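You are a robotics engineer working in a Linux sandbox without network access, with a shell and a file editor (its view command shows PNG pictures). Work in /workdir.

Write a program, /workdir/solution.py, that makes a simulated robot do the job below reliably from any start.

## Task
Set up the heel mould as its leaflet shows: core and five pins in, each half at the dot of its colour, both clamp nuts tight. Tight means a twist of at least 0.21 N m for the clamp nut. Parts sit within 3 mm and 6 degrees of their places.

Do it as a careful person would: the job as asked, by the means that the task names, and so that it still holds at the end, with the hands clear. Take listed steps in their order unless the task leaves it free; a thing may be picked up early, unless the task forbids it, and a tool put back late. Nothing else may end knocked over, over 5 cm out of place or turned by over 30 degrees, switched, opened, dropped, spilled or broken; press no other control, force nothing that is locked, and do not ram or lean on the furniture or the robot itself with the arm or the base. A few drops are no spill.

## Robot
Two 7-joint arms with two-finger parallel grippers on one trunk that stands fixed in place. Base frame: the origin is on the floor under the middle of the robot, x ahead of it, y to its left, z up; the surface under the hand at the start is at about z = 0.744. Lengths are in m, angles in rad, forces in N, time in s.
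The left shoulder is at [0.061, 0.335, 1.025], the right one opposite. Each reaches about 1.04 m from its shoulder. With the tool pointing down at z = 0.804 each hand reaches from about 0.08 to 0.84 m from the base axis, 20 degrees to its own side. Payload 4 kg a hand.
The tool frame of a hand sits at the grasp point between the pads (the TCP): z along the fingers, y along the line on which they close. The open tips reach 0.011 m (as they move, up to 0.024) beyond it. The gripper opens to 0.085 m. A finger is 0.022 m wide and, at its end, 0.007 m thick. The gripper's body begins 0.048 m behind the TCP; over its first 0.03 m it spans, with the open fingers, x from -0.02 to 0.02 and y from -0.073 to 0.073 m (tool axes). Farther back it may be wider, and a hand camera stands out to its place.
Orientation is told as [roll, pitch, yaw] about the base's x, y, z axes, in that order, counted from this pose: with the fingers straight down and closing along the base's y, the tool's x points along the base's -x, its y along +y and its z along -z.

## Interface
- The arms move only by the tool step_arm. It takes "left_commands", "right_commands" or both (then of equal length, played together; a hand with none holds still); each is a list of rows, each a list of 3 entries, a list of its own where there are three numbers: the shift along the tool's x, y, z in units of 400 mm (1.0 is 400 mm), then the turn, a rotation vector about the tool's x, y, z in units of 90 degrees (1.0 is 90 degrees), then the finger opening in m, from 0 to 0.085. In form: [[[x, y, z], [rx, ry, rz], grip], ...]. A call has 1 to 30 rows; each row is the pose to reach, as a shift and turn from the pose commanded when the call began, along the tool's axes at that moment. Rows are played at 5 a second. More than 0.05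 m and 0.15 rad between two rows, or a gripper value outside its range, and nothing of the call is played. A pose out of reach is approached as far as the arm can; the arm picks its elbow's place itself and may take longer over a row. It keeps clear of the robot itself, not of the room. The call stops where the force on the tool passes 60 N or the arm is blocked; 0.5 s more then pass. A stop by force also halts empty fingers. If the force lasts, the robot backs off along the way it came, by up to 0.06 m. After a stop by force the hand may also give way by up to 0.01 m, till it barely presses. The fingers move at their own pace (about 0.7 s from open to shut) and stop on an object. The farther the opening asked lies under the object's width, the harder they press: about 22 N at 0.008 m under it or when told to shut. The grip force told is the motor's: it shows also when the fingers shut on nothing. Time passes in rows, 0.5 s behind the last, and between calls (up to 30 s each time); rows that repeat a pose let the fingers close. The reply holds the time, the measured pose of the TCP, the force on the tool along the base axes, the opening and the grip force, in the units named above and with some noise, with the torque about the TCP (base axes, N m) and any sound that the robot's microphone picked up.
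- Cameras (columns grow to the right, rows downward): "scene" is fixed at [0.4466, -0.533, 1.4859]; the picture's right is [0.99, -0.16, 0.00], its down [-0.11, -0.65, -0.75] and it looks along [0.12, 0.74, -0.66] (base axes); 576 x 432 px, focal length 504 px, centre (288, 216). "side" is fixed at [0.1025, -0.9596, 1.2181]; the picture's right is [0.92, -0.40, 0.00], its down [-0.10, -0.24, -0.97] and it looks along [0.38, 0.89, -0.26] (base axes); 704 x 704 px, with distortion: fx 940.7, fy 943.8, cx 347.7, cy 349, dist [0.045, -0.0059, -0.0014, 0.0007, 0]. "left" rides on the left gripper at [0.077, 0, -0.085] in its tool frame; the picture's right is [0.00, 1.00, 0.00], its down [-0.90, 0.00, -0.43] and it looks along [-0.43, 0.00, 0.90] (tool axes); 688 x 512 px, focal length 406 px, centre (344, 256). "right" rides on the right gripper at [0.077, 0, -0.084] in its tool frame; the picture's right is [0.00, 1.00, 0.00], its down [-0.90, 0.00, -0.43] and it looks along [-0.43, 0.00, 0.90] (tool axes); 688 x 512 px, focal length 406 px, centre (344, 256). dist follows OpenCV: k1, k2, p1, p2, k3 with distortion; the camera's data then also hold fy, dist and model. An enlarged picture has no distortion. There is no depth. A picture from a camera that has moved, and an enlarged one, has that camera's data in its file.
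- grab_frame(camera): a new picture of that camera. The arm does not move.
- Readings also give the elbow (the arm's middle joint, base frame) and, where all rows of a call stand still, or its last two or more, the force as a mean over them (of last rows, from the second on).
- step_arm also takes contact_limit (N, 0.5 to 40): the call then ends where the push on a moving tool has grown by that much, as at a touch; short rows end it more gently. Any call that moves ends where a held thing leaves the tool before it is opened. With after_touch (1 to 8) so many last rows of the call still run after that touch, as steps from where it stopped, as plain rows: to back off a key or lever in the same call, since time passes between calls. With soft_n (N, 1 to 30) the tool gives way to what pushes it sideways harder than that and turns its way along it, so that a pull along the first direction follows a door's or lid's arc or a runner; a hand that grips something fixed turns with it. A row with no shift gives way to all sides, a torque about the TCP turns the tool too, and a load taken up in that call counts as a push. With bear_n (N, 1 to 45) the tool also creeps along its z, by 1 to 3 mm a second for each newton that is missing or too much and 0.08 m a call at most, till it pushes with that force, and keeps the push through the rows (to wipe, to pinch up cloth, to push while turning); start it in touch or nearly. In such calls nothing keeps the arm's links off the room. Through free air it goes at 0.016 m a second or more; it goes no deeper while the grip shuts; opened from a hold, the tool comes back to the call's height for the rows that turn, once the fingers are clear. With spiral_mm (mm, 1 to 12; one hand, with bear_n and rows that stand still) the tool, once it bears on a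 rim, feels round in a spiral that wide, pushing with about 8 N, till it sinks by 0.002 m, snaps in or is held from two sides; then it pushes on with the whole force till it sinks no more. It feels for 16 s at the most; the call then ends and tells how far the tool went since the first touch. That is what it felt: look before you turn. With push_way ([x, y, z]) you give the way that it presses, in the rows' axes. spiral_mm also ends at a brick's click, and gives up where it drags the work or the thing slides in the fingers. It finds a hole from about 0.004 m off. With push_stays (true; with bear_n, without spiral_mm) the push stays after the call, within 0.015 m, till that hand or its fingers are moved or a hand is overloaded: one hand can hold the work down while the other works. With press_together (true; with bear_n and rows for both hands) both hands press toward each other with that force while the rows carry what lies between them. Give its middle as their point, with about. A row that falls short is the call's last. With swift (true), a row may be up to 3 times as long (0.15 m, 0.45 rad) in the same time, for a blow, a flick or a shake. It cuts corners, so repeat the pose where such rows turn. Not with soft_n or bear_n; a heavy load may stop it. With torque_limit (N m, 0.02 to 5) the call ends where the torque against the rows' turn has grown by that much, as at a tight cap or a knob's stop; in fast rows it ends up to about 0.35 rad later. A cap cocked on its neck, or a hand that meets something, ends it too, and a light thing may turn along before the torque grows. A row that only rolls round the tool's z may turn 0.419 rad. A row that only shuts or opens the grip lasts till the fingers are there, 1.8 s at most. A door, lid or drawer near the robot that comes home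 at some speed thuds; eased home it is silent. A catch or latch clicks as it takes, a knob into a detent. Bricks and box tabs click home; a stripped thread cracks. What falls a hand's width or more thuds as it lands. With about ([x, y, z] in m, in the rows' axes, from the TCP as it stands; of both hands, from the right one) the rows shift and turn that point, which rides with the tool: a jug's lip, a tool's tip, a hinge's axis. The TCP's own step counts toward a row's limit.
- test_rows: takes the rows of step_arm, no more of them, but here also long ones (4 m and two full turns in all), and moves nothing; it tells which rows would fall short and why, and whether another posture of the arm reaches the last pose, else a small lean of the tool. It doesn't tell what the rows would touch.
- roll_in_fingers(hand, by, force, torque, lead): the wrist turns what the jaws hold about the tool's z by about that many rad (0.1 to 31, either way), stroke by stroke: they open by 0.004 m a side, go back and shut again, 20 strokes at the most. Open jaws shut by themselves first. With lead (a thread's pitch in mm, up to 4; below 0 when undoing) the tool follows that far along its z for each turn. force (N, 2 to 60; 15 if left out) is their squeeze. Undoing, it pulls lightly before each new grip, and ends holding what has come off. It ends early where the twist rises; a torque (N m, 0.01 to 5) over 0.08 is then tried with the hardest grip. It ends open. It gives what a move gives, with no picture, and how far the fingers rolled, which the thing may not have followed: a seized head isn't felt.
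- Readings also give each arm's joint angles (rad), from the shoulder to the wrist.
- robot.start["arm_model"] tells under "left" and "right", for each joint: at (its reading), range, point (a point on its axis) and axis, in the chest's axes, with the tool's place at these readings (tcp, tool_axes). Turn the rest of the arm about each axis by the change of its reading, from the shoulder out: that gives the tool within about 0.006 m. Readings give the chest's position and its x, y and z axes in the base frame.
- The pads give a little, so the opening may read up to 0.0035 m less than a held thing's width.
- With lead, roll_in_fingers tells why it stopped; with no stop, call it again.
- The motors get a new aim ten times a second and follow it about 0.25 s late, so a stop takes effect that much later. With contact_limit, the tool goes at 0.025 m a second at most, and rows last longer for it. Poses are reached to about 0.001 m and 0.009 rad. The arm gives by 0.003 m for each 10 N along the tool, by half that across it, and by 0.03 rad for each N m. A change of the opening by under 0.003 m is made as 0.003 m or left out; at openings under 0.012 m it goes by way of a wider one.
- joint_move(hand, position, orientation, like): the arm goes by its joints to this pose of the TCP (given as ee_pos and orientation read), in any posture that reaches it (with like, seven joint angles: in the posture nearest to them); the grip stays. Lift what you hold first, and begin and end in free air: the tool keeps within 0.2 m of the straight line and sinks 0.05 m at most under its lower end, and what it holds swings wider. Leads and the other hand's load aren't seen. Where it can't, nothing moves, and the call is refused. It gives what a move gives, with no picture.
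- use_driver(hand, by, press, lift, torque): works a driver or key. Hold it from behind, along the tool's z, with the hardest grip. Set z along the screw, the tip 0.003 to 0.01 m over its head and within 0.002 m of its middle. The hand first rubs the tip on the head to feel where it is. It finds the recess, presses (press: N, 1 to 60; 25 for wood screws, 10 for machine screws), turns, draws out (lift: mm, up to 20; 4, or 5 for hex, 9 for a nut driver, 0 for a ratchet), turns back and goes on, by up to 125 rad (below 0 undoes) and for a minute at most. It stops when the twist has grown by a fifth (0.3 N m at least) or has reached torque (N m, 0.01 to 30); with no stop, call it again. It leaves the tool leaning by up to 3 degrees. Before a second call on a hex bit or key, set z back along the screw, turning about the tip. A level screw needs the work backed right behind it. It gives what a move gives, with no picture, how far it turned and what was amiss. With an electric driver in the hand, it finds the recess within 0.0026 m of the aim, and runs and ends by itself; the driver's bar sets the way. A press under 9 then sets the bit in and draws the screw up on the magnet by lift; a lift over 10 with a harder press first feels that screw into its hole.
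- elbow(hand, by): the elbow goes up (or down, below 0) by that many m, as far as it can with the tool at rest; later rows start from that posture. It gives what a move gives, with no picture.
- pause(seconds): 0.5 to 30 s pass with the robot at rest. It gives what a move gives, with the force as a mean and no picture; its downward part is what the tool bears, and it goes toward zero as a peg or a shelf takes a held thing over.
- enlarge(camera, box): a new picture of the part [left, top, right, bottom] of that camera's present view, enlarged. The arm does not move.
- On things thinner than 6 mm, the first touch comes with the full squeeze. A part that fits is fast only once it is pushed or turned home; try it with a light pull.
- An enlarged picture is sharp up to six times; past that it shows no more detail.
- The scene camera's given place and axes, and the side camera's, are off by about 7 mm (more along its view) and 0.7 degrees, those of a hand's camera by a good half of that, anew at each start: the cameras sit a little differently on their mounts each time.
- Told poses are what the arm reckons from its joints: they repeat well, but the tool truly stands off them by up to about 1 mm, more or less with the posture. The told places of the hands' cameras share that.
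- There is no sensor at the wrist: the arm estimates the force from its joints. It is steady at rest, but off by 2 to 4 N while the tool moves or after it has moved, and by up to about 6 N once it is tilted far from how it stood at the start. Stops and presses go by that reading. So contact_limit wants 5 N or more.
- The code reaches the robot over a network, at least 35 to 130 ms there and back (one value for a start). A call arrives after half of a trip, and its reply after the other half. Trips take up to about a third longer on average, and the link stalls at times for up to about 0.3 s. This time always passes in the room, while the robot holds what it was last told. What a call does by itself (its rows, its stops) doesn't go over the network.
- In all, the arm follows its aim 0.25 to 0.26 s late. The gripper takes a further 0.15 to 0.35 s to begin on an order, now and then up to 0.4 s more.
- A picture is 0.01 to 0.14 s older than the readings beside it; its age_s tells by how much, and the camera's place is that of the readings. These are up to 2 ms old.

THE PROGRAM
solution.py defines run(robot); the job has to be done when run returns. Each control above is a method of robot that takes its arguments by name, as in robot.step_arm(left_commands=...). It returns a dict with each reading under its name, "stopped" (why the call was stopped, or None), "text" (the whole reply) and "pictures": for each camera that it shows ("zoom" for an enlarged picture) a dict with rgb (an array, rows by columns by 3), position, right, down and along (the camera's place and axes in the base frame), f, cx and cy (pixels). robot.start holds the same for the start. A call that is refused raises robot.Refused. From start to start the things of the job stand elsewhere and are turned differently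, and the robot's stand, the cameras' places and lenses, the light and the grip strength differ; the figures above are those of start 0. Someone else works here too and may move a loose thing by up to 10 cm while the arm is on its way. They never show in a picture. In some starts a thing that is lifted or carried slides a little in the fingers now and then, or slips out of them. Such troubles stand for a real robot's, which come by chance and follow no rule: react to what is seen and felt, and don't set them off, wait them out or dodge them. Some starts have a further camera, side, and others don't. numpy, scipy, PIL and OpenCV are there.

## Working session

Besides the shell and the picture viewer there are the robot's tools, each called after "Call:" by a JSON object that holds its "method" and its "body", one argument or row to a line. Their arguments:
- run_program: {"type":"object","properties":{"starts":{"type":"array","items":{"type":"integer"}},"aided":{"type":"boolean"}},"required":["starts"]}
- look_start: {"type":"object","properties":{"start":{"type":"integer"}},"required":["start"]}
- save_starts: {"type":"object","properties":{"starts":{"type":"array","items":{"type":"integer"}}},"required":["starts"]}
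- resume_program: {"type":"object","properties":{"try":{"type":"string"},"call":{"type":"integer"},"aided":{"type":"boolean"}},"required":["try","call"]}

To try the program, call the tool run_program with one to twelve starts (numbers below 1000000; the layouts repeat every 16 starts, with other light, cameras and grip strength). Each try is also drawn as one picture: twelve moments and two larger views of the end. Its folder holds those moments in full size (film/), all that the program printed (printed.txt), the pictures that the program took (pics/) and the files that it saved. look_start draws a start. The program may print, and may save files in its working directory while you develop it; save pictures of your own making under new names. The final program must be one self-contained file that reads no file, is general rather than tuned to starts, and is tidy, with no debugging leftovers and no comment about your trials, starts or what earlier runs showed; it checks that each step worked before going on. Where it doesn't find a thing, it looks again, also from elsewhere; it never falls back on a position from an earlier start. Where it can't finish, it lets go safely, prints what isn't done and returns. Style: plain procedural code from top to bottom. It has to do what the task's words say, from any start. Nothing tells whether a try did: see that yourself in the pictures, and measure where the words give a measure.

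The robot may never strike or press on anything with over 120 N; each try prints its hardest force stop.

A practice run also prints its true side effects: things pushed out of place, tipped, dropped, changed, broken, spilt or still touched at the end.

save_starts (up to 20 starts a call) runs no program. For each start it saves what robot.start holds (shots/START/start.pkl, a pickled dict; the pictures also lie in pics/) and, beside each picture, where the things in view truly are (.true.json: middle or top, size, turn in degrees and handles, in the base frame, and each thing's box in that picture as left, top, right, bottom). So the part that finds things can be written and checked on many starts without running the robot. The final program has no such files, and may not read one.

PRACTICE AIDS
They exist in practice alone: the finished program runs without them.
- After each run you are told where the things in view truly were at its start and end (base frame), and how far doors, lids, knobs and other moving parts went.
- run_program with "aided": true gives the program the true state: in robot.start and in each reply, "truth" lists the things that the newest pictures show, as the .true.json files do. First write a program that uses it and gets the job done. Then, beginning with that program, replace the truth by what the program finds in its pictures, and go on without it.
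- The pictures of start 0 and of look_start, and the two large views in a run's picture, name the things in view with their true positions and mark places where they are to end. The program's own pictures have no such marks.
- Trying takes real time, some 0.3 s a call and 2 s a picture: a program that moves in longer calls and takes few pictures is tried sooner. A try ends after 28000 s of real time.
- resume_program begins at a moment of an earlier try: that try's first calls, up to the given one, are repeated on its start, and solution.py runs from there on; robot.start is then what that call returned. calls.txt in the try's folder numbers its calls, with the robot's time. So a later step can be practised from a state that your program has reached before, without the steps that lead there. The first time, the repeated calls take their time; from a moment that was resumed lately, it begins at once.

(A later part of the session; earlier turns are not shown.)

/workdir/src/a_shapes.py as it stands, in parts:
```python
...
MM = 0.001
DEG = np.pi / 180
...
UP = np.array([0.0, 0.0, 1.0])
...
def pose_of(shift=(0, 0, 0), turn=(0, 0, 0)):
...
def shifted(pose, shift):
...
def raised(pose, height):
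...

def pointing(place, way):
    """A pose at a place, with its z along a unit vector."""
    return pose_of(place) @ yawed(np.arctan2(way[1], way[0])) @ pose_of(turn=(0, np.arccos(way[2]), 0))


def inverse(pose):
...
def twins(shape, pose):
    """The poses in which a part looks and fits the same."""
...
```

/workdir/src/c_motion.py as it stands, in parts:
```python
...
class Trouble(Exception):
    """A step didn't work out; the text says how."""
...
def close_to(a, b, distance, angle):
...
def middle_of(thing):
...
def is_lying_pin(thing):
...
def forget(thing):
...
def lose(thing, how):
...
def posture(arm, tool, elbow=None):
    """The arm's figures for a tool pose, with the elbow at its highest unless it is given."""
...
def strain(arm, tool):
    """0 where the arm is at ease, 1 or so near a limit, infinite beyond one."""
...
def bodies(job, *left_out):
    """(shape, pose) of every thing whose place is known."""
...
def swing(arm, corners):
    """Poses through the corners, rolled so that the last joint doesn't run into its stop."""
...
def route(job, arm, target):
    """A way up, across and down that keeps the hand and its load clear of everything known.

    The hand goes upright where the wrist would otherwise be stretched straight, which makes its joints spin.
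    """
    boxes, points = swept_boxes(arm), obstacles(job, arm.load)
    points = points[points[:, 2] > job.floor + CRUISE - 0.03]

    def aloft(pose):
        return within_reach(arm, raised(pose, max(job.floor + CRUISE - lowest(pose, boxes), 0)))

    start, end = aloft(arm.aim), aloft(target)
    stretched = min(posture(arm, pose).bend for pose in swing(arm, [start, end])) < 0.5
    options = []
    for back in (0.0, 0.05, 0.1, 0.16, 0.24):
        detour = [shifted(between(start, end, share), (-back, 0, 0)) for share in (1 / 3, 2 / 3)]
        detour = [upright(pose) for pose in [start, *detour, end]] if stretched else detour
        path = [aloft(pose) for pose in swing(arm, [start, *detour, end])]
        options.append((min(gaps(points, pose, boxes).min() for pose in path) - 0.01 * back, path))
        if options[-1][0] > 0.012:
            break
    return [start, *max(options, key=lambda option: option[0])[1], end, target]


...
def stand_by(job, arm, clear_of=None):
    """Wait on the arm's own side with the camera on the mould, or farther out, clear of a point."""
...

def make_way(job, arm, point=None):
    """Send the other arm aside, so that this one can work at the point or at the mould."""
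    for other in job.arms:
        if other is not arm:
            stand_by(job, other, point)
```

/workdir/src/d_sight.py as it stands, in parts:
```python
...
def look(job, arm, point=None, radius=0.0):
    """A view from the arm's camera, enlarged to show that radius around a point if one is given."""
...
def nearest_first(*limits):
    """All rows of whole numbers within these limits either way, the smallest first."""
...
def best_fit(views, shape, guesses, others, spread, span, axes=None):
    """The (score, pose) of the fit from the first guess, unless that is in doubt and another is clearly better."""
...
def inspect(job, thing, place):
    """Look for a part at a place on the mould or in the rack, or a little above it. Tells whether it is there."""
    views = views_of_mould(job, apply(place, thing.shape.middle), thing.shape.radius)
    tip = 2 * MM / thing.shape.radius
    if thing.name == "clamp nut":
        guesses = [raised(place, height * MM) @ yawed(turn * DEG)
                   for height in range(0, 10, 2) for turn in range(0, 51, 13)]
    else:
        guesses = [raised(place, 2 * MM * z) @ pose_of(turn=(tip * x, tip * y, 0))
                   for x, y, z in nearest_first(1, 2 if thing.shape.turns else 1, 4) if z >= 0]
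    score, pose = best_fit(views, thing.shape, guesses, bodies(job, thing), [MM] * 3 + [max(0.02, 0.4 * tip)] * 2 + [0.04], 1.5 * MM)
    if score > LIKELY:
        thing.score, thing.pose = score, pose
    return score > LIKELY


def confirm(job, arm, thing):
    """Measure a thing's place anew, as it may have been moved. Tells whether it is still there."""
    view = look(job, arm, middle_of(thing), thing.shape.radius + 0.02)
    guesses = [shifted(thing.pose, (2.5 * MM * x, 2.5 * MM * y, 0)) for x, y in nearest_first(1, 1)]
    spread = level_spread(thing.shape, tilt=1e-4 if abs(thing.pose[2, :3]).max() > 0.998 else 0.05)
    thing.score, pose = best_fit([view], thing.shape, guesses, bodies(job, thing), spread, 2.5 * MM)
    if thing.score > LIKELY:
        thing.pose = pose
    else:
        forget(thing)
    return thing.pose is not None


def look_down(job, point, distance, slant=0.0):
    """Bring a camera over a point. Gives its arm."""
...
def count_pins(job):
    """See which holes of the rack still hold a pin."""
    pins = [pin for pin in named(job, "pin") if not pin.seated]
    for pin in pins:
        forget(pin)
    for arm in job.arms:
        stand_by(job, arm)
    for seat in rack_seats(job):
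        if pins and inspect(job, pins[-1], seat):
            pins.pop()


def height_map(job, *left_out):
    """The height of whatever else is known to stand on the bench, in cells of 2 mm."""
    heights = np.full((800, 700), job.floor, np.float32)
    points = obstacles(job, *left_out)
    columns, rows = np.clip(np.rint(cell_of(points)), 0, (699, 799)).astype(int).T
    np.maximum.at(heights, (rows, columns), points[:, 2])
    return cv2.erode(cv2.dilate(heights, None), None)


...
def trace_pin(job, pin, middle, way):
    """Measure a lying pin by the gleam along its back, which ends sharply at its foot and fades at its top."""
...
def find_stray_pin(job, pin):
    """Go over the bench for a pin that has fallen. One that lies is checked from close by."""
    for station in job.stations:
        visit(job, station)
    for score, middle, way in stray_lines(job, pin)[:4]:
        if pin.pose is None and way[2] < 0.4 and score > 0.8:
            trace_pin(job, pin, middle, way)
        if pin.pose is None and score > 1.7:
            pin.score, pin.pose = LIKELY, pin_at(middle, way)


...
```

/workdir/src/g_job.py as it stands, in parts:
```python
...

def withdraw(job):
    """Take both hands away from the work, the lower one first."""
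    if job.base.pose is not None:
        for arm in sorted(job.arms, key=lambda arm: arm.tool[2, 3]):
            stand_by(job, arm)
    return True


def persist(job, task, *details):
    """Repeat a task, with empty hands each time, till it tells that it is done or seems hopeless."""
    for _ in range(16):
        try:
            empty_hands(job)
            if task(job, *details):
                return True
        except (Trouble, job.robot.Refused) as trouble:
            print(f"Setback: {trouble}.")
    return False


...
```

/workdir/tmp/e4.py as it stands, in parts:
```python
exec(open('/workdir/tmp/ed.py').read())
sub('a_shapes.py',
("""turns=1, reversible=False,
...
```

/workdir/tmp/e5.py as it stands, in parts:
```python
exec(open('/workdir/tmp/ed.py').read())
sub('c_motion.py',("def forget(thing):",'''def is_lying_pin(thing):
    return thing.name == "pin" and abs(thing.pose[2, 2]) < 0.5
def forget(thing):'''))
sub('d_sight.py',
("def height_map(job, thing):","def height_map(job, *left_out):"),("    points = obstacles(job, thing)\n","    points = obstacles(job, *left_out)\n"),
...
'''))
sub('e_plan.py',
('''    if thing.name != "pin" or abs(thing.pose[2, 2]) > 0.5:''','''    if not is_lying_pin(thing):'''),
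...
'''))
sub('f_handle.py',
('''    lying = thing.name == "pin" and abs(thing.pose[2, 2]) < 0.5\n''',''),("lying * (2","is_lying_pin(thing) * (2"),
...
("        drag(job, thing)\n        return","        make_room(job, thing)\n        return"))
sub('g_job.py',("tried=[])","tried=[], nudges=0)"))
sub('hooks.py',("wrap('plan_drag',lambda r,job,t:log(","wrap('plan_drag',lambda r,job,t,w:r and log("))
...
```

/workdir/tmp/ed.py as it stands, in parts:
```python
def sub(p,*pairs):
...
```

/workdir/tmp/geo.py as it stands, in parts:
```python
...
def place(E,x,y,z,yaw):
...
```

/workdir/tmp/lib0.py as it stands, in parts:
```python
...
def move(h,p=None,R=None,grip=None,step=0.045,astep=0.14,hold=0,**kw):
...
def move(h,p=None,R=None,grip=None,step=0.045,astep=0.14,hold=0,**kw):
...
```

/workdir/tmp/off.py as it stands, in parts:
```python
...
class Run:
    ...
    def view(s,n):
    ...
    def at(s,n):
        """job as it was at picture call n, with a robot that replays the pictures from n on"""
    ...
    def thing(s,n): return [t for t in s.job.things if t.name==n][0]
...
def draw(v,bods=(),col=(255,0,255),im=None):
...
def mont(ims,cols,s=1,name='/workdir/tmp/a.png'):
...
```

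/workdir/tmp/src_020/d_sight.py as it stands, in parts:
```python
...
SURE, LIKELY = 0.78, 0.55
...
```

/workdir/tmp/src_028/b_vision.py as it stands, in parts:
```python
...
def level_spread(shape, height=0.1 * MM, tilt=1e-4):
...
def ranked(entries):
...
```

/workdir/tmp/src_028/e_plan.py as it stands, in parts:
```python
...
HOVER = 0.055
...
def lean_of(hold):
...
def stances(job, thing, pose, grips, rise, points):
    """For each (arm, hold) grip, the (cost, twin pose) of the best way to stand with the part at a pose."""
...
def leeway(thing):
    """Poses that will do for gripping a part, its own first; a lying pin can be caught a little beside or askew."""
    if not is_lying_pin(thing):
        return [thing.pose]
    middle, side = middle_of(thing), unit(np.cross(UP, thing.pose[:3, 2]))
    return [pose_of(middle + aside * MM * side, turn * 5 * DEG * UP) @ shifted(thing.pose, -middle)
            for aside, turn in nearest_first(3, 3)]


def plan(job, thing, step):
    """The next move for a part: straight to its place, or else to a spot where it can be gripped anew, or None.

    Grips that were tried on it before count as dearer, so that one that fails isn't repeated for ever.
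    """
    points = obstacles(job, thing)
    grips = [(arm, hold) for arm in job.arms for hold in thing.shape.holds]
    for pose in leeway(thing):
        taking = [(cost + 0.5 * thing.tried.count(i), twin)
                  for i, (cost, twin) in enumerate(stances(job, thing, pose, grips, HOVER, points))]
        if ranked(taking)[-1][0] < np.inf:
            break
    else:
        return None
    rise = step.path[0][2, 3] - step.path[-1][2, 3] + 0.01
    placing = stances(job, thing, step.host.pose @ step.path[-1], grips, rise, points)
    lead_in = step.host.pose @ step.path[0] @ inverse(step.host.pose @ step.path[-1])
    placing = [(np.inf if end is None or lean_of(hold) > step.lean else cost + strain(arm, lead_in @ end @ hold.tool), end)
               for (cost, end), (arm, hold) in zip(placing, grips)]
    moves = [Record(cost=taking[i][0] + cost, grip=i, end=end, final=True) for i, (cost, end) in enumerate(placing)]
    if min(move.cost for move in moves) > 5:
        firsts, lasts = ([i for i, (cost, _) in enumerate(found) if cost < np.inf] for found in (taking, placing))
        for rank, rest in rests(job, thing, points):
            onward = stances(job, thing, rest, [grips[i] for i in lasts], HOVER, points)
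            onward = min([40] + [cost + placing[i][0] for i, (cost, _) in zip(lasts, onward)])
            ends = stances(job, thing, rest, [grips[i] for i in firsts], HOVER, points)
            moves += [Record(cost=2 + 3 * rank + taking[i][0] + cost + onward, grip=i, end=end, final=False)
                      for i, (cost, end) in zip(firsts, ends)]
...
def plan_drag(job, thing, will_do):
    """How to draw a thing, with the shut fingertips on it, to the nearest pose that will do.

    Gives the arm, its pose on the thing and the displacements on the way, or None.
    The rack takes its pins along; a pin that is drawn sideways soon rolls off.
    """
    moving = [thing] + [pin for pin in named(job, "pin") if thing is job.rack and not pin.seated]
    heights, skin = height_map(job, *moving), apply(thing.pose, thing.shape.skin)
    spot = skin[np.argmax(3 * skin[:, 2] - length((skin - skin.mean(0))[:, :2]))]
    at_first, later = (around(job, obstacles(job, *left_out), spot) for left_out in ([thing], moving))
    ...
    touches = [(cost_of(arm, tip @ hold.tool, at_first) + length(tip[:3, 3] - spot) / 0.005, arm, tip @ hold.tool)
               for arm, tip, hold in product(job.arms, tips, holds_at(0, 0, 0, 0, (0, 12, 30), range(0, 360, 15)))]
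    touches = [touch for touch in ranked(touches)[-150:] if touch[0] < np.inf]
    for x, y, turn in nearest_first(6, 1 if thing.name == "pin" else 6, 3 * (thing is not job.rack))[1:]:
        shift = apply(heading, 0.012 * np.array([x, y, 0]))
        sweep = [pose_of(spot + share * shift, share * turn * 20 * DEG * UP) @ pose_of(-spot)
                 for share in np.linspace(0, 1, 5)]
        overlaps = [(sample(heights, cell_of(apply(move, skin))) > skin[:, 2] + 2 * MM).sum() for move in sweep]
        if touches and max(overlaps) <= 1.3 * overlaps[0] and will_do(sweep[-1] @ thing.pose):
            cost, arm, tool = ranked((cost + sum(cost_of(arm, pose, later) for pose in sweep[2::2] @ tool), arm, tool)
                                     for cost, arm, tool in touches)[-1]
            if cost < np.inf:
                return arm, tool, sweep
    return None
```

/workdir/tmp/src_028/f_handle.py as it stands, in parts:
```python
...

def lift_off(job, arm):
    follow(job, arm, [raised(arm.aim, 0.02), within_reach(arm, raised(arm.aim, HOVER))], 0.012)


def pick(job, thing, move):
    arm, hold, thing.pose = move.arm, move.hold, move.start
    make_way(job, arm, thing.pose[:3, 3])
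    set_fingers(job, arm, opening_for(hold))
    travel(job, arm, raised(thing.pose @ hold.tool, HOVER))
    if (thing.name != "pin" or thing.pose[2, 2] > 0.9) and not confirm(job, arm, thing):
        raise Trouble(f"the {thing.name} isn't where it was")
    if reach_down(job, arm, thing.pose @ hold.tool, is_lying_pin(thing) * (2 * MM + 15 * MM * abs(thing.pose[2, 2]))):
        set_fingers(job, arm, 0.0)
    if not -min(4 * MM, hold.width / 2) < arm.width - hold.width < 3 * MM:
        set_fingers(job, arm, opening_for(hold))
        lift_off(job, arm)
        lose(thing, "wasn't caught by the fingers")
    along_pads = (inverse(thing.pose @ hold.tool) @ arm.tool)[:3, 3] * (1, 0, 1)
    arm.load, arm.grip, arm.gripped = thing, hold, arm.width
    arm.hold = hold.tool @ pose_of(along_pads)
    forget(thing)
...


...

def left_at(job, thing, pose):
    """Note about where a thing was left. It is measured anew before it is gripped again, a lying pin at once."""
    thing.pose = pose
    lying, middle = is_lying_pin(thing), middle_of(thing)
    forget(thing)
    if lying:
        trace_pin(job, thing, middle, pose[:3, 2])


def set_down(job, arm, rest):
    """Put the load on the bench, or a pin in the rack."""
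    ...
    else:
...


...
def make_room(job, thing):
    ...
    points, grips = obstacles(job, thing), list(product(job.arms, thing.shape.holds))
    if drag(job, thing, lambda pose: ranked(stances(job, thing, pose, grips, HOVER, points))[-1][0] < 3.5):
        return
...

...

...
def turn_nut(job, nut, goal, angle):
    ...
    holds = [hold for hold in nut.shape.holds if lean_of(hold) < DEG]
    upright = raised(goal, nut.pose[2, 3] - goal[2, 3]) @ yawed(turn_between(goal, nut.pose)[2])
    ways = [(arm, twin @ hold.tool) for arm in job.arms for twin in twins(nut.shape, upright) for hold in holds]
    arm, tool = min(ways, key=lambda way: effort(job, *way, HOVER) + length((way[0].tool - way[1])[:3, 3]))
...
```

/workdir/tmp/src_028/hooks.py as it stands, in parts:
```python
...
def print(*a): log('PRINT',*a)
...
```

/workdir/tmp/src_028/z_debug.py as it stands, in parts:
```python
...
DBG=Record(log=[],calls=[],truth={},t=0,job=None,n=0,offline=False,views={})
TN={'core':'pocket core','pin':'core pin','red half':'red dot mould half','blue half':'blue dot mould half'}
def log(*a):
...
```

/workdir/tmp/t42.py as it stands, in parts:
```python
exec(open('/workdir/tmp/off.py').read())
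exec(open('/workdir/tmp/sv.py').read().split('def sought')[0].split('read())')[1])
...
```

```bash
cd /workdir && export OMP_NUM_THREADS=1 OPENBLAS_NUM_THREADS=1; python3 - <<'E'
exec(open('tmp/ed.py').read())
sub('c_motion.py',
('''    stretched = min(posture(arm, pose).bend for pose in swing(arm, [start, end])) < 0.5
''','''    states = [posture(arm, pose) for pose in swing(arm, [start, end])]
    stretched = any(state.bend < 0.5 or abs(state.twist) > 90 * DEG for state in states)
'''))
sub('f_handle.py',('    upright = raised(goal','    on_stud = raised(goal'),('twins(nut.shape, upright)','twins(nut.shape, on_stud)'))
E
grep -E "LINES|TRACED|SOUGHT pin|PLAN pin|DRAG|PRINT|DROP pin|again pin " runs/028_start0/log.txt | sed -E 's/\.0\b//g' | cut -c1-190 | grep -v "again pin rack" | tail -50 | head -24; sed -n 1,307p src/b_vision.py
```

```text
[758 1066s] PRINT the pin isn't where it was
[820 1140s]  LINES [(1.9, [760, 128, 775], 0.9), (1.2, [773, 166, 774], 0.9), (1.1, [770, 200, 774], 0.9)]
[820 1140s]  SOUGHT pin 0.55 (764.5 130.2 761.3 | 0 20 -160) err [-0.3  1.4 15.4] tilt 0 yaw -75
[820 1140s] PLAN pin left final 1.5 (750.4 125.1 804.7 | 0 -14 20) (639.8 77.5 808 | -0 6 -70.3)
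[827 1157s]  again pin 0.43 () err [-0.3  1.4 15.4] tilt 0 yaw -75
[827 1157s] PRINT the pin isn't where it was
[889 1230s]  LINES [(1.8, [759, 127, 775], 0.9), (1.2, [774, 144, 773], 0.8), (1.1, [773, 166, 774], 0.9)]
[889 1230s]  SOUGHT pin 0.55 (764.5 128.1 761.4 | 0 20 -172) err [-0.6  0.4 15.4] tilt 0 yaw -75
[889 1230s] PLAN pin left final 1.9 (749.3 125.9 803.5 | 0 20 -172) (639.5 78.3 807 | -0 -0 -70.3)
[894 1241s]  again pin 0.3 () err [-0.6  0.4 15.4] tilt 0 yaw -75
[894 1241s] PRINT the pin isn't where it was
[957 1317s]  LINES [(1.8, [768, 134, 763], 0), (1.3, [773, 166, 774], 0.9), (1.2, [771, 198, 774], 0.9)]
[963 1331s]  TRACED 0 None 
[963 1331s]  SOUGHT pin 0.55 (781.3 140.7 762.8 | 152 90 0) err [8.1 6.7 2.8] tilt 0 yaw -75
[963 1331s] PLAN pin left RELAY 7.9 (750.3 124.2 786 | 0 45 -152) (762.2 221.9 791.3 | 0 -45 -57.1)
[1050 1452s]  LINES [(5.8, [776, 201, 763], 0), (1.3, [885, -7, 832], 0), (1.2, [775, 134, 774], 0.9)]
[1056 1466s]  TRACED 0.86 (784.2 188.5 762.8 | -125 90 0) err [-0.5  0.8 -0.2] tilt 90 yaw 35
[1056 1466s]  SOUGHT pin 0.86 (784.2 188.5 762.8 | -125 90 0) err [-0.5  0.8 -0.2] tilt 90 yaw 35
[1056 1466s] PLAN pin left RELAY 7.9 (764 217.3 786 | 0 -45 -55) (755.8 190 791.4 | 0 45 -147)
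[1066 1490s] PRINT the pin slipped out of the fingers
[1131 1568s]  LINES [(5.8, [801, 249, 746], 0), (3.8, [764, 151, 763], 0), (3.6, [765, 119, 763], 0)]
[1137 1583s]  TRACED 0.87 (806.3 261.5 746.4 | 111 90 0) err [-0.1  0.5 -0.6] tilt 90 yaw -22
[1137 1583s]  SOUGHT pin 0.87 (806.3 261.5 746.4 | 111 90 0) err [-0.1  0.5 -0.6] tilt 90 yaw -22
[1137 1583s] PLAN pin left RELAY 13.2 (793.7 228.8 769.7 | 0 45 -111) (766.1 223.6 791.4 | 0 -45 -57.9)


# ---------------------------------------------------------------- pictures

DIRECTIONS = 12
SURE, GOOD, LIKELY = 0.78, 0.68, 0.55
BENCH_CHROMA = np.float32([-0.155, -0.12])


def told_pose(picture):
    axes = np.stack([picture["right"], picture["down"], picture["along"]], axis=1)
    return pose_of(picture["position"], Rotation.from_matrix(axes).as_rotvec())


def chroma_of(image):
    """Red and blue, each as the logarithm of its ratio to green."""
    levels = np.log(image + 6.0)
    return levels[..., ::2] - levels[..., 1:2]


def view_of(picture, arm, opening):
    """A hand camera's picture, with its corrected pose and the fingers that stand in it."""
    told = told_pose(picture)
    return Record(image=cv2.GaussianBlur(picture["rgb"].astype(np.float32), (0, 0), 0.8),
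                  told=told, pose=told @ arm.correction, tool=told @ inverse(arm.mount),
                  f=picture["f"], centre=np.array([picture["cx"], picture["cy"]]) - 0.5,
                  size=np.array(picture["rgb"].shape[1::-1]), fingers=fingers_shape(opening),
                  bench_chroma=arm.bench_chroma, masks={}, responses={})


def project(view, points):
    local = (points - view.pose[:3, 3]) @ view.pose[:3, :3]
    return local[..., :2] / np.maximum(local[..., 2:], 0.01) * view.f + view.centre


def unproject(view, pixel, height):
    ray = view.pose[:3, :3] @ np.r_[(pixel - view.centre) / view.f, 1]
    return view.pose[:3, 3] + ray * (height - view.pose[2, 3]) / min(ray[2], -0.05)


def pixel_size(view, point):
    return max((point - view.pose[:3, 3]) @ view.pose[:3, 2], 0.03) / view.f


def in_picture(view, pixels):
    return ((pixels > 3) & (pixels < view.size - 4)).all(axis=-1)


def sample(image, pixels):
    columns = np.clip(np.rint(pixels[..., 0]), 0, image.shape[1] - 1).astype(int)
    rows = np.clip(np.rint(pixels[..., 1]), 0, image.shape[0] - 1).astype(int)
    return image[rows, columns]


def mask_of(view, colour):
    """Pixels of a colour, judged against the bench's green to take out the colour cast, which glare lacks."""
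    if not view.masks:
        glare = np.clip((view.image[..., 1:2] - 220) / 30, 0, 1)
        red, blue = np.moveaxis(chroma_of(view.image) - (1 - glare) * view.bench_chroma - glare * BENCH_CHROMA, 2, 0)
        purple, warm = red + blue, red - blue
        view.masks.update(
            bench=(purple < 0.15) & (warm > -0.14) & (warm < 0.18),
            grey=(purple > 0.15) & (warm > -0.12) & (warm < 0.22),
            red=(red > 0.38) & (purple > 0.42), blue=(warm < -0.12) & (blue > 0.17),
            brass=(warm > 0.2) & (purple < 0.12) | (glare[..., 0] > 0.6) & (red < 0.38),
            wood=(red > 0.27) & (blue < -0.02) & (purple > 0.06) & (purple < 0.42))
    return view.masks[colour]


def silhouette(view, bodies):
    """Pixels covered by any of the (shape, pose) bodies."""
    mask = np.zeros(view.image.shape[:2], np.uint8)
    for shape, pose in bodies:
        for solid in shape.solids:
            pixels = np.clip(project(view, apply(pose, solid.corners)), -5000, 5000)
            cv2.fillConvexPoly(mask, cv2.convexHull(np.rint(pixels).astype(np.int32)), 1)
    return mask > 0


def disc(radius):
    return cv2.getStructuringElement(cv2.MORPH_ELLIPSE, (2 * int(radius) + 1,) * 2)


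def grown(mask, radius):
    return cv2.dilate(mask.astype(np.uint8), disc(radius)) > 0


def hidden(eye, points, bodies):
    """Which points have one of the (shape, pose) bodies between them and the eye."""
    result = np.zeros(len(points), bool)
    sight = unit(points - eye)
    for shape, pose in bodies:
        towards = apply(pose, shape.middle) - eye
        near = np.flatnonzero(towards @ towards - (sight @ towards) ** 2 < shape.radius ** 2)
        if not len(near):
            continue
        starts = (points[near] - pose[:3, 3]) @ pose[:3, :3]
        rays = (eye - points[near]) @ pose[:3, :3]
        for solid in shape.solids:
            outside = starts @ solid.planes[:, :3].T + solid.planes[:, 3] + 0.2 * MM
            rates = rays @ solid.planes[:, :3].T + 1e-12
            crossing = -outside / rates
            enters = np.where(rates < 0, crossing, 0).max(axis=1)
            leaves = np.where(rates > 0, crossing, 1).min(axis=1)
            result[near] |= enters < leaves
    return result


def in_sight(view, points, bodies):
    return (in_picture(view, project(view, points))
            & ~hidden(view.pose[:3, 3], points, [(view.fingers, view.tool), *bodies]))


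def visible_edges(view, shape, pose, others):
    """The edge points in sight, their pixels and picture normals, and the share that is in sight."""
    eye = (view.pose[:3, 3] - pose[:3, 3]) @ pose[:3, :3]
    rows = [shape.edges if pose[2, 2] > -0.5 else shape.underside]
    for x, y, radius, low, high in shape.posts:
        span = max(np.hypot(eye[0] - x, eye[1] - y), radius, 1e-6)
        bearing, aside = np.arctan2(eye[1] - y, eye[0] - x), np.arccos(radius / span)
        rows += [[(x + radius * np.cos(angle), y + radius * np.sin(angle), z, 0, 0, 1)
                  for z in np.arange(low + 0.5 * MM, high, 1.5 * MM if radius else 4 * MM)]
                 for angle in (bearing - aside, bearing + aside)]
    edges = np.vstack(rows)
    edges = edges[~hidden(eye, edges[:, :3], [(shape, np.eye(4))])]
    points = apply(pose, edges[:, :3])
    seen = in_sight(view, points, others)
    points, tangents = points[seen], edges[seen, 3:] @ pose[:3, :3].T
    pixels = project(view, points)
    along = unit(project(view, points + 0.1 * MM * tangents) - pixels)
    return points, pixels, along[:, ::-1] * (-1, 1), seen.sum() / max(len(seen), 1)


def edge_offsets(view, pixels, normals, span):
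    """Distance along each normal to the likeliest edge within span pixels, and its strength."""
    steps = np.arange(-np.ceil(2 * span) - 2, np.ceil(2 * span) + 3) / 2
    profile = 0
    for aside in (-1.5, 0, 1.5):
        start = pixels + aside * normals[:, ::-1] * (1, -1)
        spots = (start[:, None] + steps[:, None] * normals[:, None]).astype(np.float32)
        profile = profile + cv2.remap(view.image, spots, None, cv2.INTER_LINEAR,
                                      borderMode=cv2.BORDER_REPLICATE) / 3
    slope = length(profile[:, 2:] - profile[:, :-2])
    before, here, after, steps = slope[:, :-2], slope[:, 1:-1], slope[:, 2:], steps[2:-2]
    merit = ((here >= before) & (here > after)) * np.sqrt(here) * np.exp(-(steps / span) ** 2)
    best = np.arange(len(pixels)), merit.argmax(axis=1)
    bend = np.minimum(before[best] - 2 * here[best] + after[best], -1e-6)
    fine = np.clip(0.25 * (before[best] - after[best]) / bend, -0.5, 0.5)
    return steps[best[1]] + fine, here[best] * (merit[best] > 0)


def fit(views, shape, pose, others, spread, span, axes=None):
    """Refine a pose on the pictures' edges, which are sought span metres around the model's.

    spread: how far the pose may shift along and turn about the axes (upright ones if not given).
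    """
    axes = pose_of(apply(pose, shape.middle)) if axes is None else axes
    spread, start, change = np.array(spread), inverse(axes) @ pose, np.zeros(6)
    for share in (1, 1, 0.7, 0.5, 0.35, 0.25, 0.2):
        rows, errors = [], []
        for view in views:
            points, pixels, normals, _ = visible_edges(view, shape, pose, others)
            if len(points) < 6:
                continue
            size = pixel_size(view, points.mean(0))
            within = max(share * span / size, 0.4 * MM / size, 1.5)
            offsets, strengths = edge_offsets(view, pixels, normals, within)
            depths = (points - view.pose[:3, 3]) @ view.pose[:3, 2]
            pull = np.c_[normals * view.f, -(normals * (pixels - view.centre)).sum(1)] / depths[:, None]
            pull = pull @ view.pose[:3, :3].T @ axes[:3, :3]
            row = np.c_[pull, np.cross(apply(inverse(axes), points), pull)] * spread
            rows.append(row[strengths > 4] / (0.4 * within))
            errors.append(offsets[strengths > 4] / (0.4 * within))
        if not rows:
            break
        rows, errors, step = np.vstack(rows), np.concatenate(errors), np.zeros(6)
        for _ in range(5):
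            weighted = rows.T / (1 + (errors - rows @ step) ** 2) ** 2
            step = np.linalg.solve(weighted @ rows + np.eye(6), weighted @ errors - change)
        change += step
        pose = axes @ pose_of(*(change * spread).reshape(2, 3)) @ start
    return pose


def grain_of(shape):
    """The detail at which a part is first searched."""
    return max(shape.radius / 40, 0.5 * MM)


def edge_response(view, scale):
    """How much each pixel of the shrunken picture looks like an edge, for each direction."""
    if scale not in view.responses:
        small = cv2.resize(view.image, None, fx=scale, fy=scale, interpolation=cv2.INTER_AREA)
        dx, dy = (cv2.Sobel(small, cv2.CV_32F, *order) / 8 for order in ((1, 0), (0, 1)))
        cos, sin = (dx * dx - dy * dy).sum(2), 2 * (dx * dy).sum(2)
        power = np.hypot(cos, sin) + 1e-6
        strength = np.sqrt(power) / (np.sqrt(power) + 8)
        view.responses[scale] = np.stack([
            cv2.GaussianBlur(strength * (0.5 + (cos * np.cos(a) + sin * np.sin(a)) / (2 * power)) ** 6, (0, 0), 0.7)
            for a in np.arange(DIRECTIONS, dtype=np.float32) * 2 * np.pi / DIRECTIONS])
    return view.responses[scale]


def slide(view, shape, pose, others, span):
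    """Shift a pose level, by up to span, to where its edges match best. Gives (match, pose)."""
    _, pixels, normals, share = visible_edges(view, shape, pose, others)
    if len(pixels) < 8:
        return 0.0, pose
    middle = apply(pose, shape.middle)
    size = pixel_size(view, middle)
    scale = min(1.0, 2 ** (round(2 * np.log2(size / grain_of(shape))) / 2))
    response = edge_response(view, scale)
    limit = int(np.ceil(span / size * scale))
    steps = np.arange(-limit, limit + 1)
    columns, rows = np.rint((pixels + 0.5) * scale - 0.5).astype(int).T
    ways = np.rint(np.arctan2(normals[:, 1], normals[:, 0]) / np.pi * DIRECTIONS).astype(int) % DIRECTIONS
    rows = np.clip(rows[:, None] + steps, 0, response.shape[1] - 1)
    columns = np.clip(columns[:, None] + steps, 0, response.shape[2] - 1)
    match = response[ways[:, None, None], rows[:, :, None], columns[:, None, :]].mean(axis=0)
    row, column = np.unravel_index(match.argmax(), match.shape)
    spot = unproject(view, project(view, middle) + steps[[column, row]] / scale, middle[2])
    return match.max() * share ** 0.3, shifted(pose, spot - middle)


def rating(view, shape, pose, others):
    """How well the picture's edges bear out the part at this pose (0 to 1), and the share in sight."""
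    points, pixels, normals, share = visible_edges(view, shape, pose, others)
    if len(points) < 8:
        return 0.0, 0.0
    slack = 0.6 + 0.25 * MM / pixel_size(view, points.mean(0))
    offsets, strengths = edge_offsets(view, pixels, normals, 2.5 * slack)
    return np.mean((abs(offsets) < slack) * np.clip(strengths / 4 - 0.5, 0, 1)), share


def colouring(view, shape, pose, others):
    """How well the colours fit (0 to 1): the part and its dots have theirs, and its surroundings another."""
    mask, score = mask_of(view, shape.colour), 1.0
    tops = apply(pose, shape.skin[shape.normals @ pose[2, :3] > 0.4])
    tops = tops[::len(tops) // 150 + 1]
    tops = tops[in_sight(view, tops, [(shape, pose), *others])]
    if len(tops):
        score *= min(1.0, sample(mask, project(view, tops)).mean() / 0.7)
    for point, colour in shape.dots if pose[2, 2] > 0.5 else ():
        spot = apply(pose, point[None])
        if in_sight(view, spot, others)[0] and not sample(mask_of(view, colour), project(view, spot))[0]:
            score *= 0.3
    margin = 1.5 + 1.5 * MM / pixel_size(view, apply(pose, shape.middle))
    inner = grown(silhouette(view, [(shape, pose)]), margin)
    around = grown(inner, margin) & ~inner & ~silhouette(view, others)
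    return score * (1 - mask[around].mean() ** 2) if around.any() else score


def level_spread(shape, height=0.1 * MM, tilt=1e-4):
    return [5 * MM, 5 * MM, height, tilt, tilt, 2 * MM / shape.radius]


def patches(view, colour, radius, height, others):
    """Points at that height where the picture has a patch of this colour and size, plainest first."""
    mask = mask_of(view, colour) & ~grown(silhouette(view, [(view.fingers, view.tool), *others]), 2)
    pixels = radius / pixel_size(view, unproject(view, view.size / 2, height))
    scale = min(1.0, 5 / pixels)
    small = cv2.resize(mask.astype(np.float32), None, fx=scale, fy=scale, interpolation=cv2.INTER_AREA)
    near, far = (cv2.GaussianBlur(small, (0, 0), width * pixels * scale, borderType=cv2.BORDER_CONSTANT)
                 for width in (0.6, 1.2))
    contrast = near - far
    rows, columns = np.nonzero((contrast == cv2.dilate(contrast, disc(3))) & (contrast > 0.04))
    order = np.argsort((contrast * (far - 1))[rows, columns])[:12]
    return [unproject(view, (np.array([columns[i], rows[i]]) + 0.5) / scale - 0.5, height) for i in order]


def trial_poses(shape, tilt):
    return [resting(shape, tilt, yaw) for yaw in yaws_of(shape, tilt, np.clip(0.005 / shape.radius, 5 * DEG, 12 * DEG))]


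def bodies_near(bodies, point, distance):
    return [(shape, pose) for shape, pose in bodies if length(apply(pose, shape.middle) - point) < shape.radius + distance]


def match(view, shape, spot, floor, others, doubt=0.3 * MM):
    """The best (score, pose) of a part that rests at height floor with its anchor near the spot."""
    anchor, _, radius = shape.anchor
    others = bodies_near(others, spot, shape.radius + 0.03)
    found = [(0.0, None)]
    for tilt in shape.tilts:
        guesses = []
        for pose in trial_poses(shape, tilt):
            pose = shifted(pose, np.r_[(spot - apply(pose, anchor))[:2], floor])
            guesses.append(slide(view, shape, pose, others, max(0.4 * radius + 3 * grain_of(shape), 0.01)))
        for likeness, pose in ranked(guesses)[:3]:
            if likeness > 0.15:
                pose = fit([view], shape, pose, others, level_spread(shape, doubt), 3 * grain_of(shape))
                score, share = rating(view, shape, pose, others)
                found.append((score * min(1, share / 0.8) * colouring(view, shape, pose, others), pose))
        if ranked(found)[0][0] > SURE + 0.1:
            break
    return ranked(found)[0]


def ranked(entries):
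    return sorted(entries, key=lambda entry: -entry[0])


def detect(view, shape, floor, others, doubt=0.3 * MM):
    """Places where the part may rest on a surface at height floor, as (score, pose), best first."""
    anchor, colour, radius = shape.anchor
    spots = patches(view, colour, radius, floor + apply(resting(shape, shape.tilts[0], 0), anchor)[2], others)
    return ranked(match(view, shape, spot, floor, others, doubt) for spot in spots)
```

```bash
cd /workdir && export OMP_NUM_THREADS=1 OPENBLAS_NUM_THREADS=1; grep -E "^\[(8[2-6][0-9]) " runs/028_start0/log.txt | sed -E 's/\.0\b//g'| grep -v visit | cut -c1-150; python3 - <<'E'
exec(open('/workdir/tmp/off.py').read())
r=Run(28,0); ims=[]
ns=[n for n in r.zooms if 835<n<866]; print(ns)
for n in (827,894,963,*[k for k in ns if k>838][2:4], ns[0]):
    j=r.at(n); v=r.view(n); im=draw(v,bodies(j)); cv2.putText(im,str(n),(5,25),0,0.9,(0,255,255),2); ims.append(im)
print([(np.round(np.array(x['centre'])*1e3),x['tilt']) for x in r.truth['core pin']],j.floor)
mont(ims,3,0.6)
E
```

```text
[820 1140s]  LINES [(1.9, [760, 128, 775], 0.9), (1.2, [773, 166, 774], 0.9), (1.1, [770, 200, 774], 0.9)]
[820 1140s]  SOUGHT pin 0.55 (764.5 130.2 761.3 | 0 20 -160) err [-0.3  1.4 15.4] tilt 0 yaw -75
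[820 1140s] PLAN pin left final 1.5 (750.4 125.1 804.7 | 0 -14 20) (639.8 77.5 808 | -0 6 -70.3)
[827 1157s]  again pin 0.43 () err [-0.3  1.4 15.4] tilt 0 yaw -75
[827 1157s] PRINT the pin isn't where it was
[827 1157s]  SEEK pin [764. 130.  17.]
[831 1163s]  again pin rack 0.91 (0.2 -0.1 0 | -0 0 0) 
[832 1163s]  again sprue bush 0.92 (0.1 0.3 0.1 | -0.1 0 -0) err [-0.2  0.6  0.2] tilt 61 yaw 99
[841 1173s]  inspect pin True 0.7 (-0.7 -0.5 -0.5 | 1 0.8 0) err [ 0.5  0.2 -0.8] tilt 5 yaw 33
[845 1173s]  inspect pin True 0.83 (0.2 0.2 -0.2 | 0.9 -0.4 -0) err [0.1 0.7 0.5] tilt 0 yaw -87
[849 1173s]  inspect pin False 0.1 (0.5 0.1 0.1 | -1.4 -0.3 0) err [-0.   1.   0.9] tilt 0 yaw -87
[853 1173s]  inspect pin False 0.2 (0.7 0.6 4.3 | 8.4 6.3 0.4) err [2.2 2.9 4.8] tilt 0 yaw -87
[857 1173s]  inspect pin False 0.18 (0.1 -0.2 8.2 | 8.6 -2.4 -0.2) err [2.6 0.  8.8] tilt 0 yaw -87
[838, 839, 840, 841, 842, 843, 844, 845, 846, 847, 848, 849, 850, 851, 852, 853, 854, 855, 856, 857]
[(array([653., 122., 770.]), 0), (array([618., 119., 769.]), 0), (array([760., 127., 760.]), 0), (array([780., 106., 764.]), 0), (array([782.,  74., 765.]), 5), (array([778., 138., 764.]), 0), (array([618., 120., 795.]), 8), (array([765., 167., 776.]), 0), (array([776., 170., 764.]), 0), (array([653., 122., 796.]), 1), (array([775., 202., 764.]), 0), (array([782.,  75., 789.]), 0), (array([375.,  45., 747.]), 90), (array([746., 104., 747.]), 90)] 0.7444239155311084
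```

View /workdir/tmp/a.png

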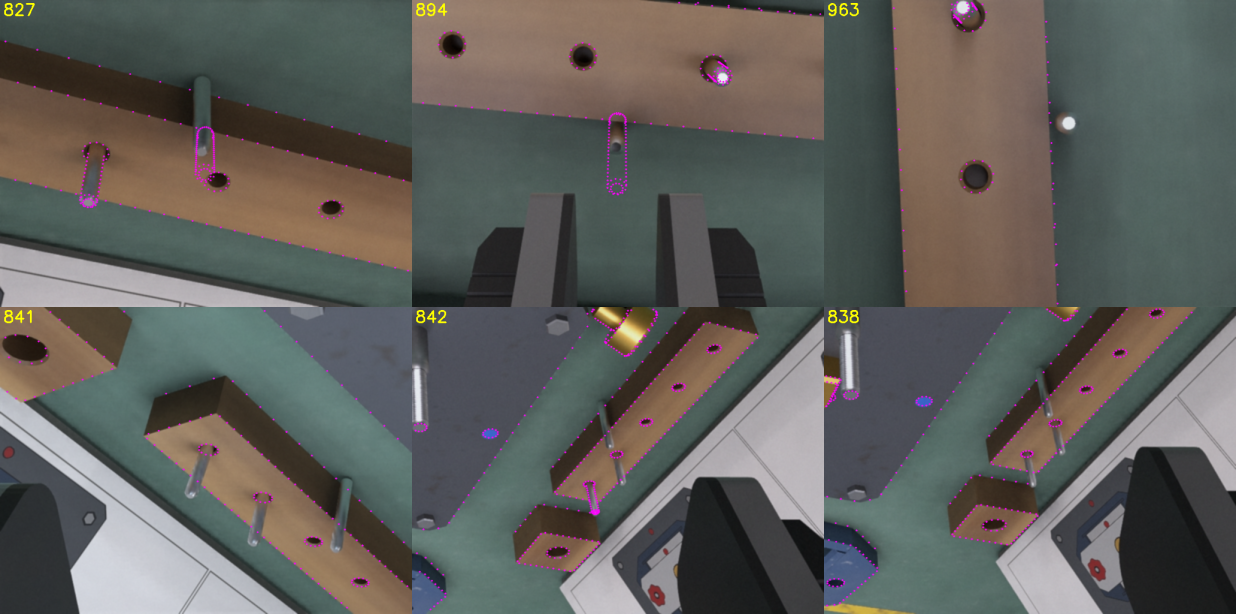

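```bash
cd /workdir && export OMP_NUM_THREADS=1 OPENBLAS_NUM_THREADS=1; python3 - <<'E'
exec(open('tmp/ed.py').read())
sub('c_motion.py',
('def make_way(','''def stand_back(job):
    """Take both hands away from the work to where they see it, the lower one first."""
    for arm in sorted(job.arms, key=lambda arm: arm.tool[2, 3]):
        stand_by(job, arm)


def make_way('''))
sub('g_job.py',
(('def withdraw','def persist'),'''def withdraw(job):
    if job.base.pose is not None:
        stand_back(job)
    return True


'''),('range(16)','range(20)'))
sub('d_sight.py',
('''    for arm in job.arms:
        stand_by(job, arm)
    for seat''','''    stand_back(job)
    for seat'''),
('''        for arm in job.arms:
            stand_by(job, arm)
''','''        stand_back(job)
'''),
('''One that lies is checked from close by."""''','''One that seems to lie or to stand is checked."""'''),
('''        if pin.pose is None and score > 1.7:
''','''        if pin.pose is None and way[2] > 0.8 and score > 0.8:
            stand_back(job)
            inspect(job, pin, pose_of(np.r_[middle[:2], job.floor]))
        if pin.pose is None and score > 1.7:
'''),
('''    score, pose = best_fit(views, thing.shape, guesses, bodies(job, thing), [MM] * 3 + [max(0.02, 0.4 * tip)] * 2 + [0.04], 1.5 * MM)
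''','''    spread = [MM] * 3 + [max(0.02, 0.4 * tip)] * 2 + [0.04]
    score, pose = best_fit(views, thing.shape, guesses, bodies(job, thing), spread, 1.5 * MM)
'''),
(('def confirm','    if thing.score > LIKELY:\n        thing.pose = pose'),'''def confirm(job, arm, thing):
    """Measure a thing's place anew, as it may have been moved. Tells whether it is still there.

    A half that lies on its edge looks the same either way round from above, so both ways are tried.
    """
    middle, poses = middle_of(thing), [thing.pose]
    if thing.shape.dots and abs(thing.pose[2, 2]) < 0.5:
        poses.append(turned(thing.pose, middle, np.pi))
    view, others = look(job, arm, middle, thing.shape.radius + 0.02), bodies(job, thing)
    shifts = np.array([pose_of((2.5 * MM * x, 2.5 * MM * y, 0)) for x, y in nearest_first(1, 1)])
    spread = level_spread(thing.shape, tilt=1e-4 if abs(thing.pose[2, :3]).max() > 0.998 else 0.05)
    thing.score, pose = ranked(best_fit([view], thing.shape, shifts @ pose, others, spread, 2.5 * MM)
                               for pose in poses)[0]
'''))
sub('a_shapes.py',('def pointing(','''def turned(pose, point, angle):
    """A pose turned about the vertical through a point."""
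    return pose_of(point, angle * UP) @ shifted(pose, -point)


def pointing('''))
sub('e_plan.py',
('''    return [pose_of(middle + aside * MM * side, turn * 5 * DEG * UP) @ shifted(thing.pose, -middle)
''','''    return [shifted(turned(thing.pose, middle, turn * 5 * DEG), aside * MM * side)
'''),
(('    for pose in leeway(thing):','    rise = step.path'),'''    taking = ways_to_take(job, thing, grips, points)
    if least(taking) == np.inf:
        return None
'''),
(('def plan(','    points = obstacles'),'''def least(entries):
    return min(entry[0] for entry in entries)


def ways_to_take(job, thing, grips, points):
    """The stances for picking a part up. Grips that were tried count as dearer, so that none is repeated for ever."""
    options = []
    for pose in leeway(thing):
        found = [(cost + 0.5 * thing.tried.count(i), twin)
                 for i, (cost, twin) in enumerate(stances(job, thing, pose, grips, HOVER, points))]
        options.append((least(found) + 0.05 * len(options), found))
        if least(options) < 1.5 + 0.05 * len(options):
            break
    return ranked(options)[-1][1]


def ways_to_place(job, thing, step, grips, points):
    """The stances for leading a part into its place."""
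    first, last = step.host.pose @ step.path[0], step.host.pose @ step.path[-1]
    found = stances(job, thing, last, grips, (first - last)[2, 3] + 0.01, points)
    return [(np.inf, None) if end is None or lean_of(hold) > step.lean
            else (cost + strain(arm, first @ inverse(last) @ end @ hold.tool), end)
            for (cost, end), (arm, hold) in zip(found, grips)]


def plan(job, thing, step):
    """The next move for a part: straight to its place, or else to a spot where it can be gripped anew, or None."""
'''),
(('    rise = step.path','    moves = [Record(cost=taking'),'''    placing = ways_to_place(job, thing, step, grips, points)
'''),
('''        if touches and max(overlaps) <= 1.3 * overlaps[0] and will_do(sweep[-1] @ thing.pose):
''','''        free = max(overlaps) <= 1.3 * overlaps[0]
        if touches and free and (x, y, turn) not in thing.tried and will_do(sweep[-1] @ thing.pose):
'''),
('''            if cost < np.inf:
                return arm, tool, sweep''','''            if cost < np.inf:
                thing.tried.append((x, y, turn))
                return arm, tool, sweep'''),
('to the nearest pose that will do.','to the nearest pose that will do and is untried.'),
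)
sub('f_handle.py',
('''    if (thing.name != "pin" or thing.pose[2, 2] > 0.9) and not confirm(job, arm, thing):
        raise Trouble''','''    if thing.name != "pin" or thing.pose[2, 2] > 0.9:
        if not (confirm(job, arm, thing) and close_to(thing.pose, move.start, 0.015, 30 * DEG)):
            raise Trouble'''),
('''        lift_off(job, arm)
        lose(thing, "wasn't caught by the fingers")
''','''        lift_off(job, arm)
        thing.tried += [move.grip] * 2
        left_at(job, thing, thing.pose)
        raise Trouble(f"the {thing.name} wasn't caught by the fingers")
'''),
(('def left_at','def set_down'),''),
('def pick(','''def left_at(job, thing, pose):
    """Note about where a thing was left. It is measured anew before it is gripped again, a lying pin at once."""
    thing.pose = pose
    lying, middle = is_lying_pin(thing), middle_of(thing)
    forget(thing)
    if lying:
        trace_pin(job, thing, middle, pose[:3, 2])


def pick('''),
('ranked(stances(job, thing, pose, grips, HOVER, points))[-1][0] < 3.5','least(stances(job, thing, pose, grips, HOVER, points)) < 3.5'),
)
E
python3 build.py drop && timeout 550 python3 tmp/t31.py half,core,pin 2
```

```text
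2014 lines
core [90  0] [0.6  0.08] l45/45w35:9.6>0 r0/0w25:0.6>0 (1s)
core [90  0] [ 0.76 -0.31] r0/0w35:47.2>90 l45/45w35:8.2>0 r0/0w25:0.6>0 (3s)
core [  0 -90] [ 0.45 -0.03] l45/45w25:7.5>0 r0/0w25:0.5>0 (1s)
core [  0 -90] [0.44 0.  ] r45/45w25:7.9>0 r0/0w25:0.5>0 (1s)
pin [ 0 90] [ 0.44 -0.02] r30/60w4:8.0>0 r6/6w4:1.0>0 (4s)
pin [ 0 90] [ 0.5  -0.13] r0/0w4:42.5>90 l45/45w4:8.5>0 r6/6w4:1.0>0 (7s)
red half [90  0] [0.66 0.11] l45/45w13:50.9>90 r45/45w13:9.8>0 r0/0w15:1.5>0 (3s)Traceback (most recent call last):
  File "/workdir/tmp/t31.py", line 14, in <module>
    m=plan(job,t,st); o+=f" {m.arm.hand[0]}{np.degrees(np.arccos(min(1,-(m.start@m.hold.tool)[2,2]))):.0f}/{np.degrees(np.arccos(min(1,-(m.end@m.hold.tool)[2,2]))):.0f}w{m.hold.width*1e3:.0f}:{m.cost:.1f}>{np.degrees(np.arccos(np.clip(m.end[2,2],-1,1))):.0f}"; t.pose=m.end
                             ^^^^^
AttributeError: 'NoneType' object has no attribute 'arm'
```

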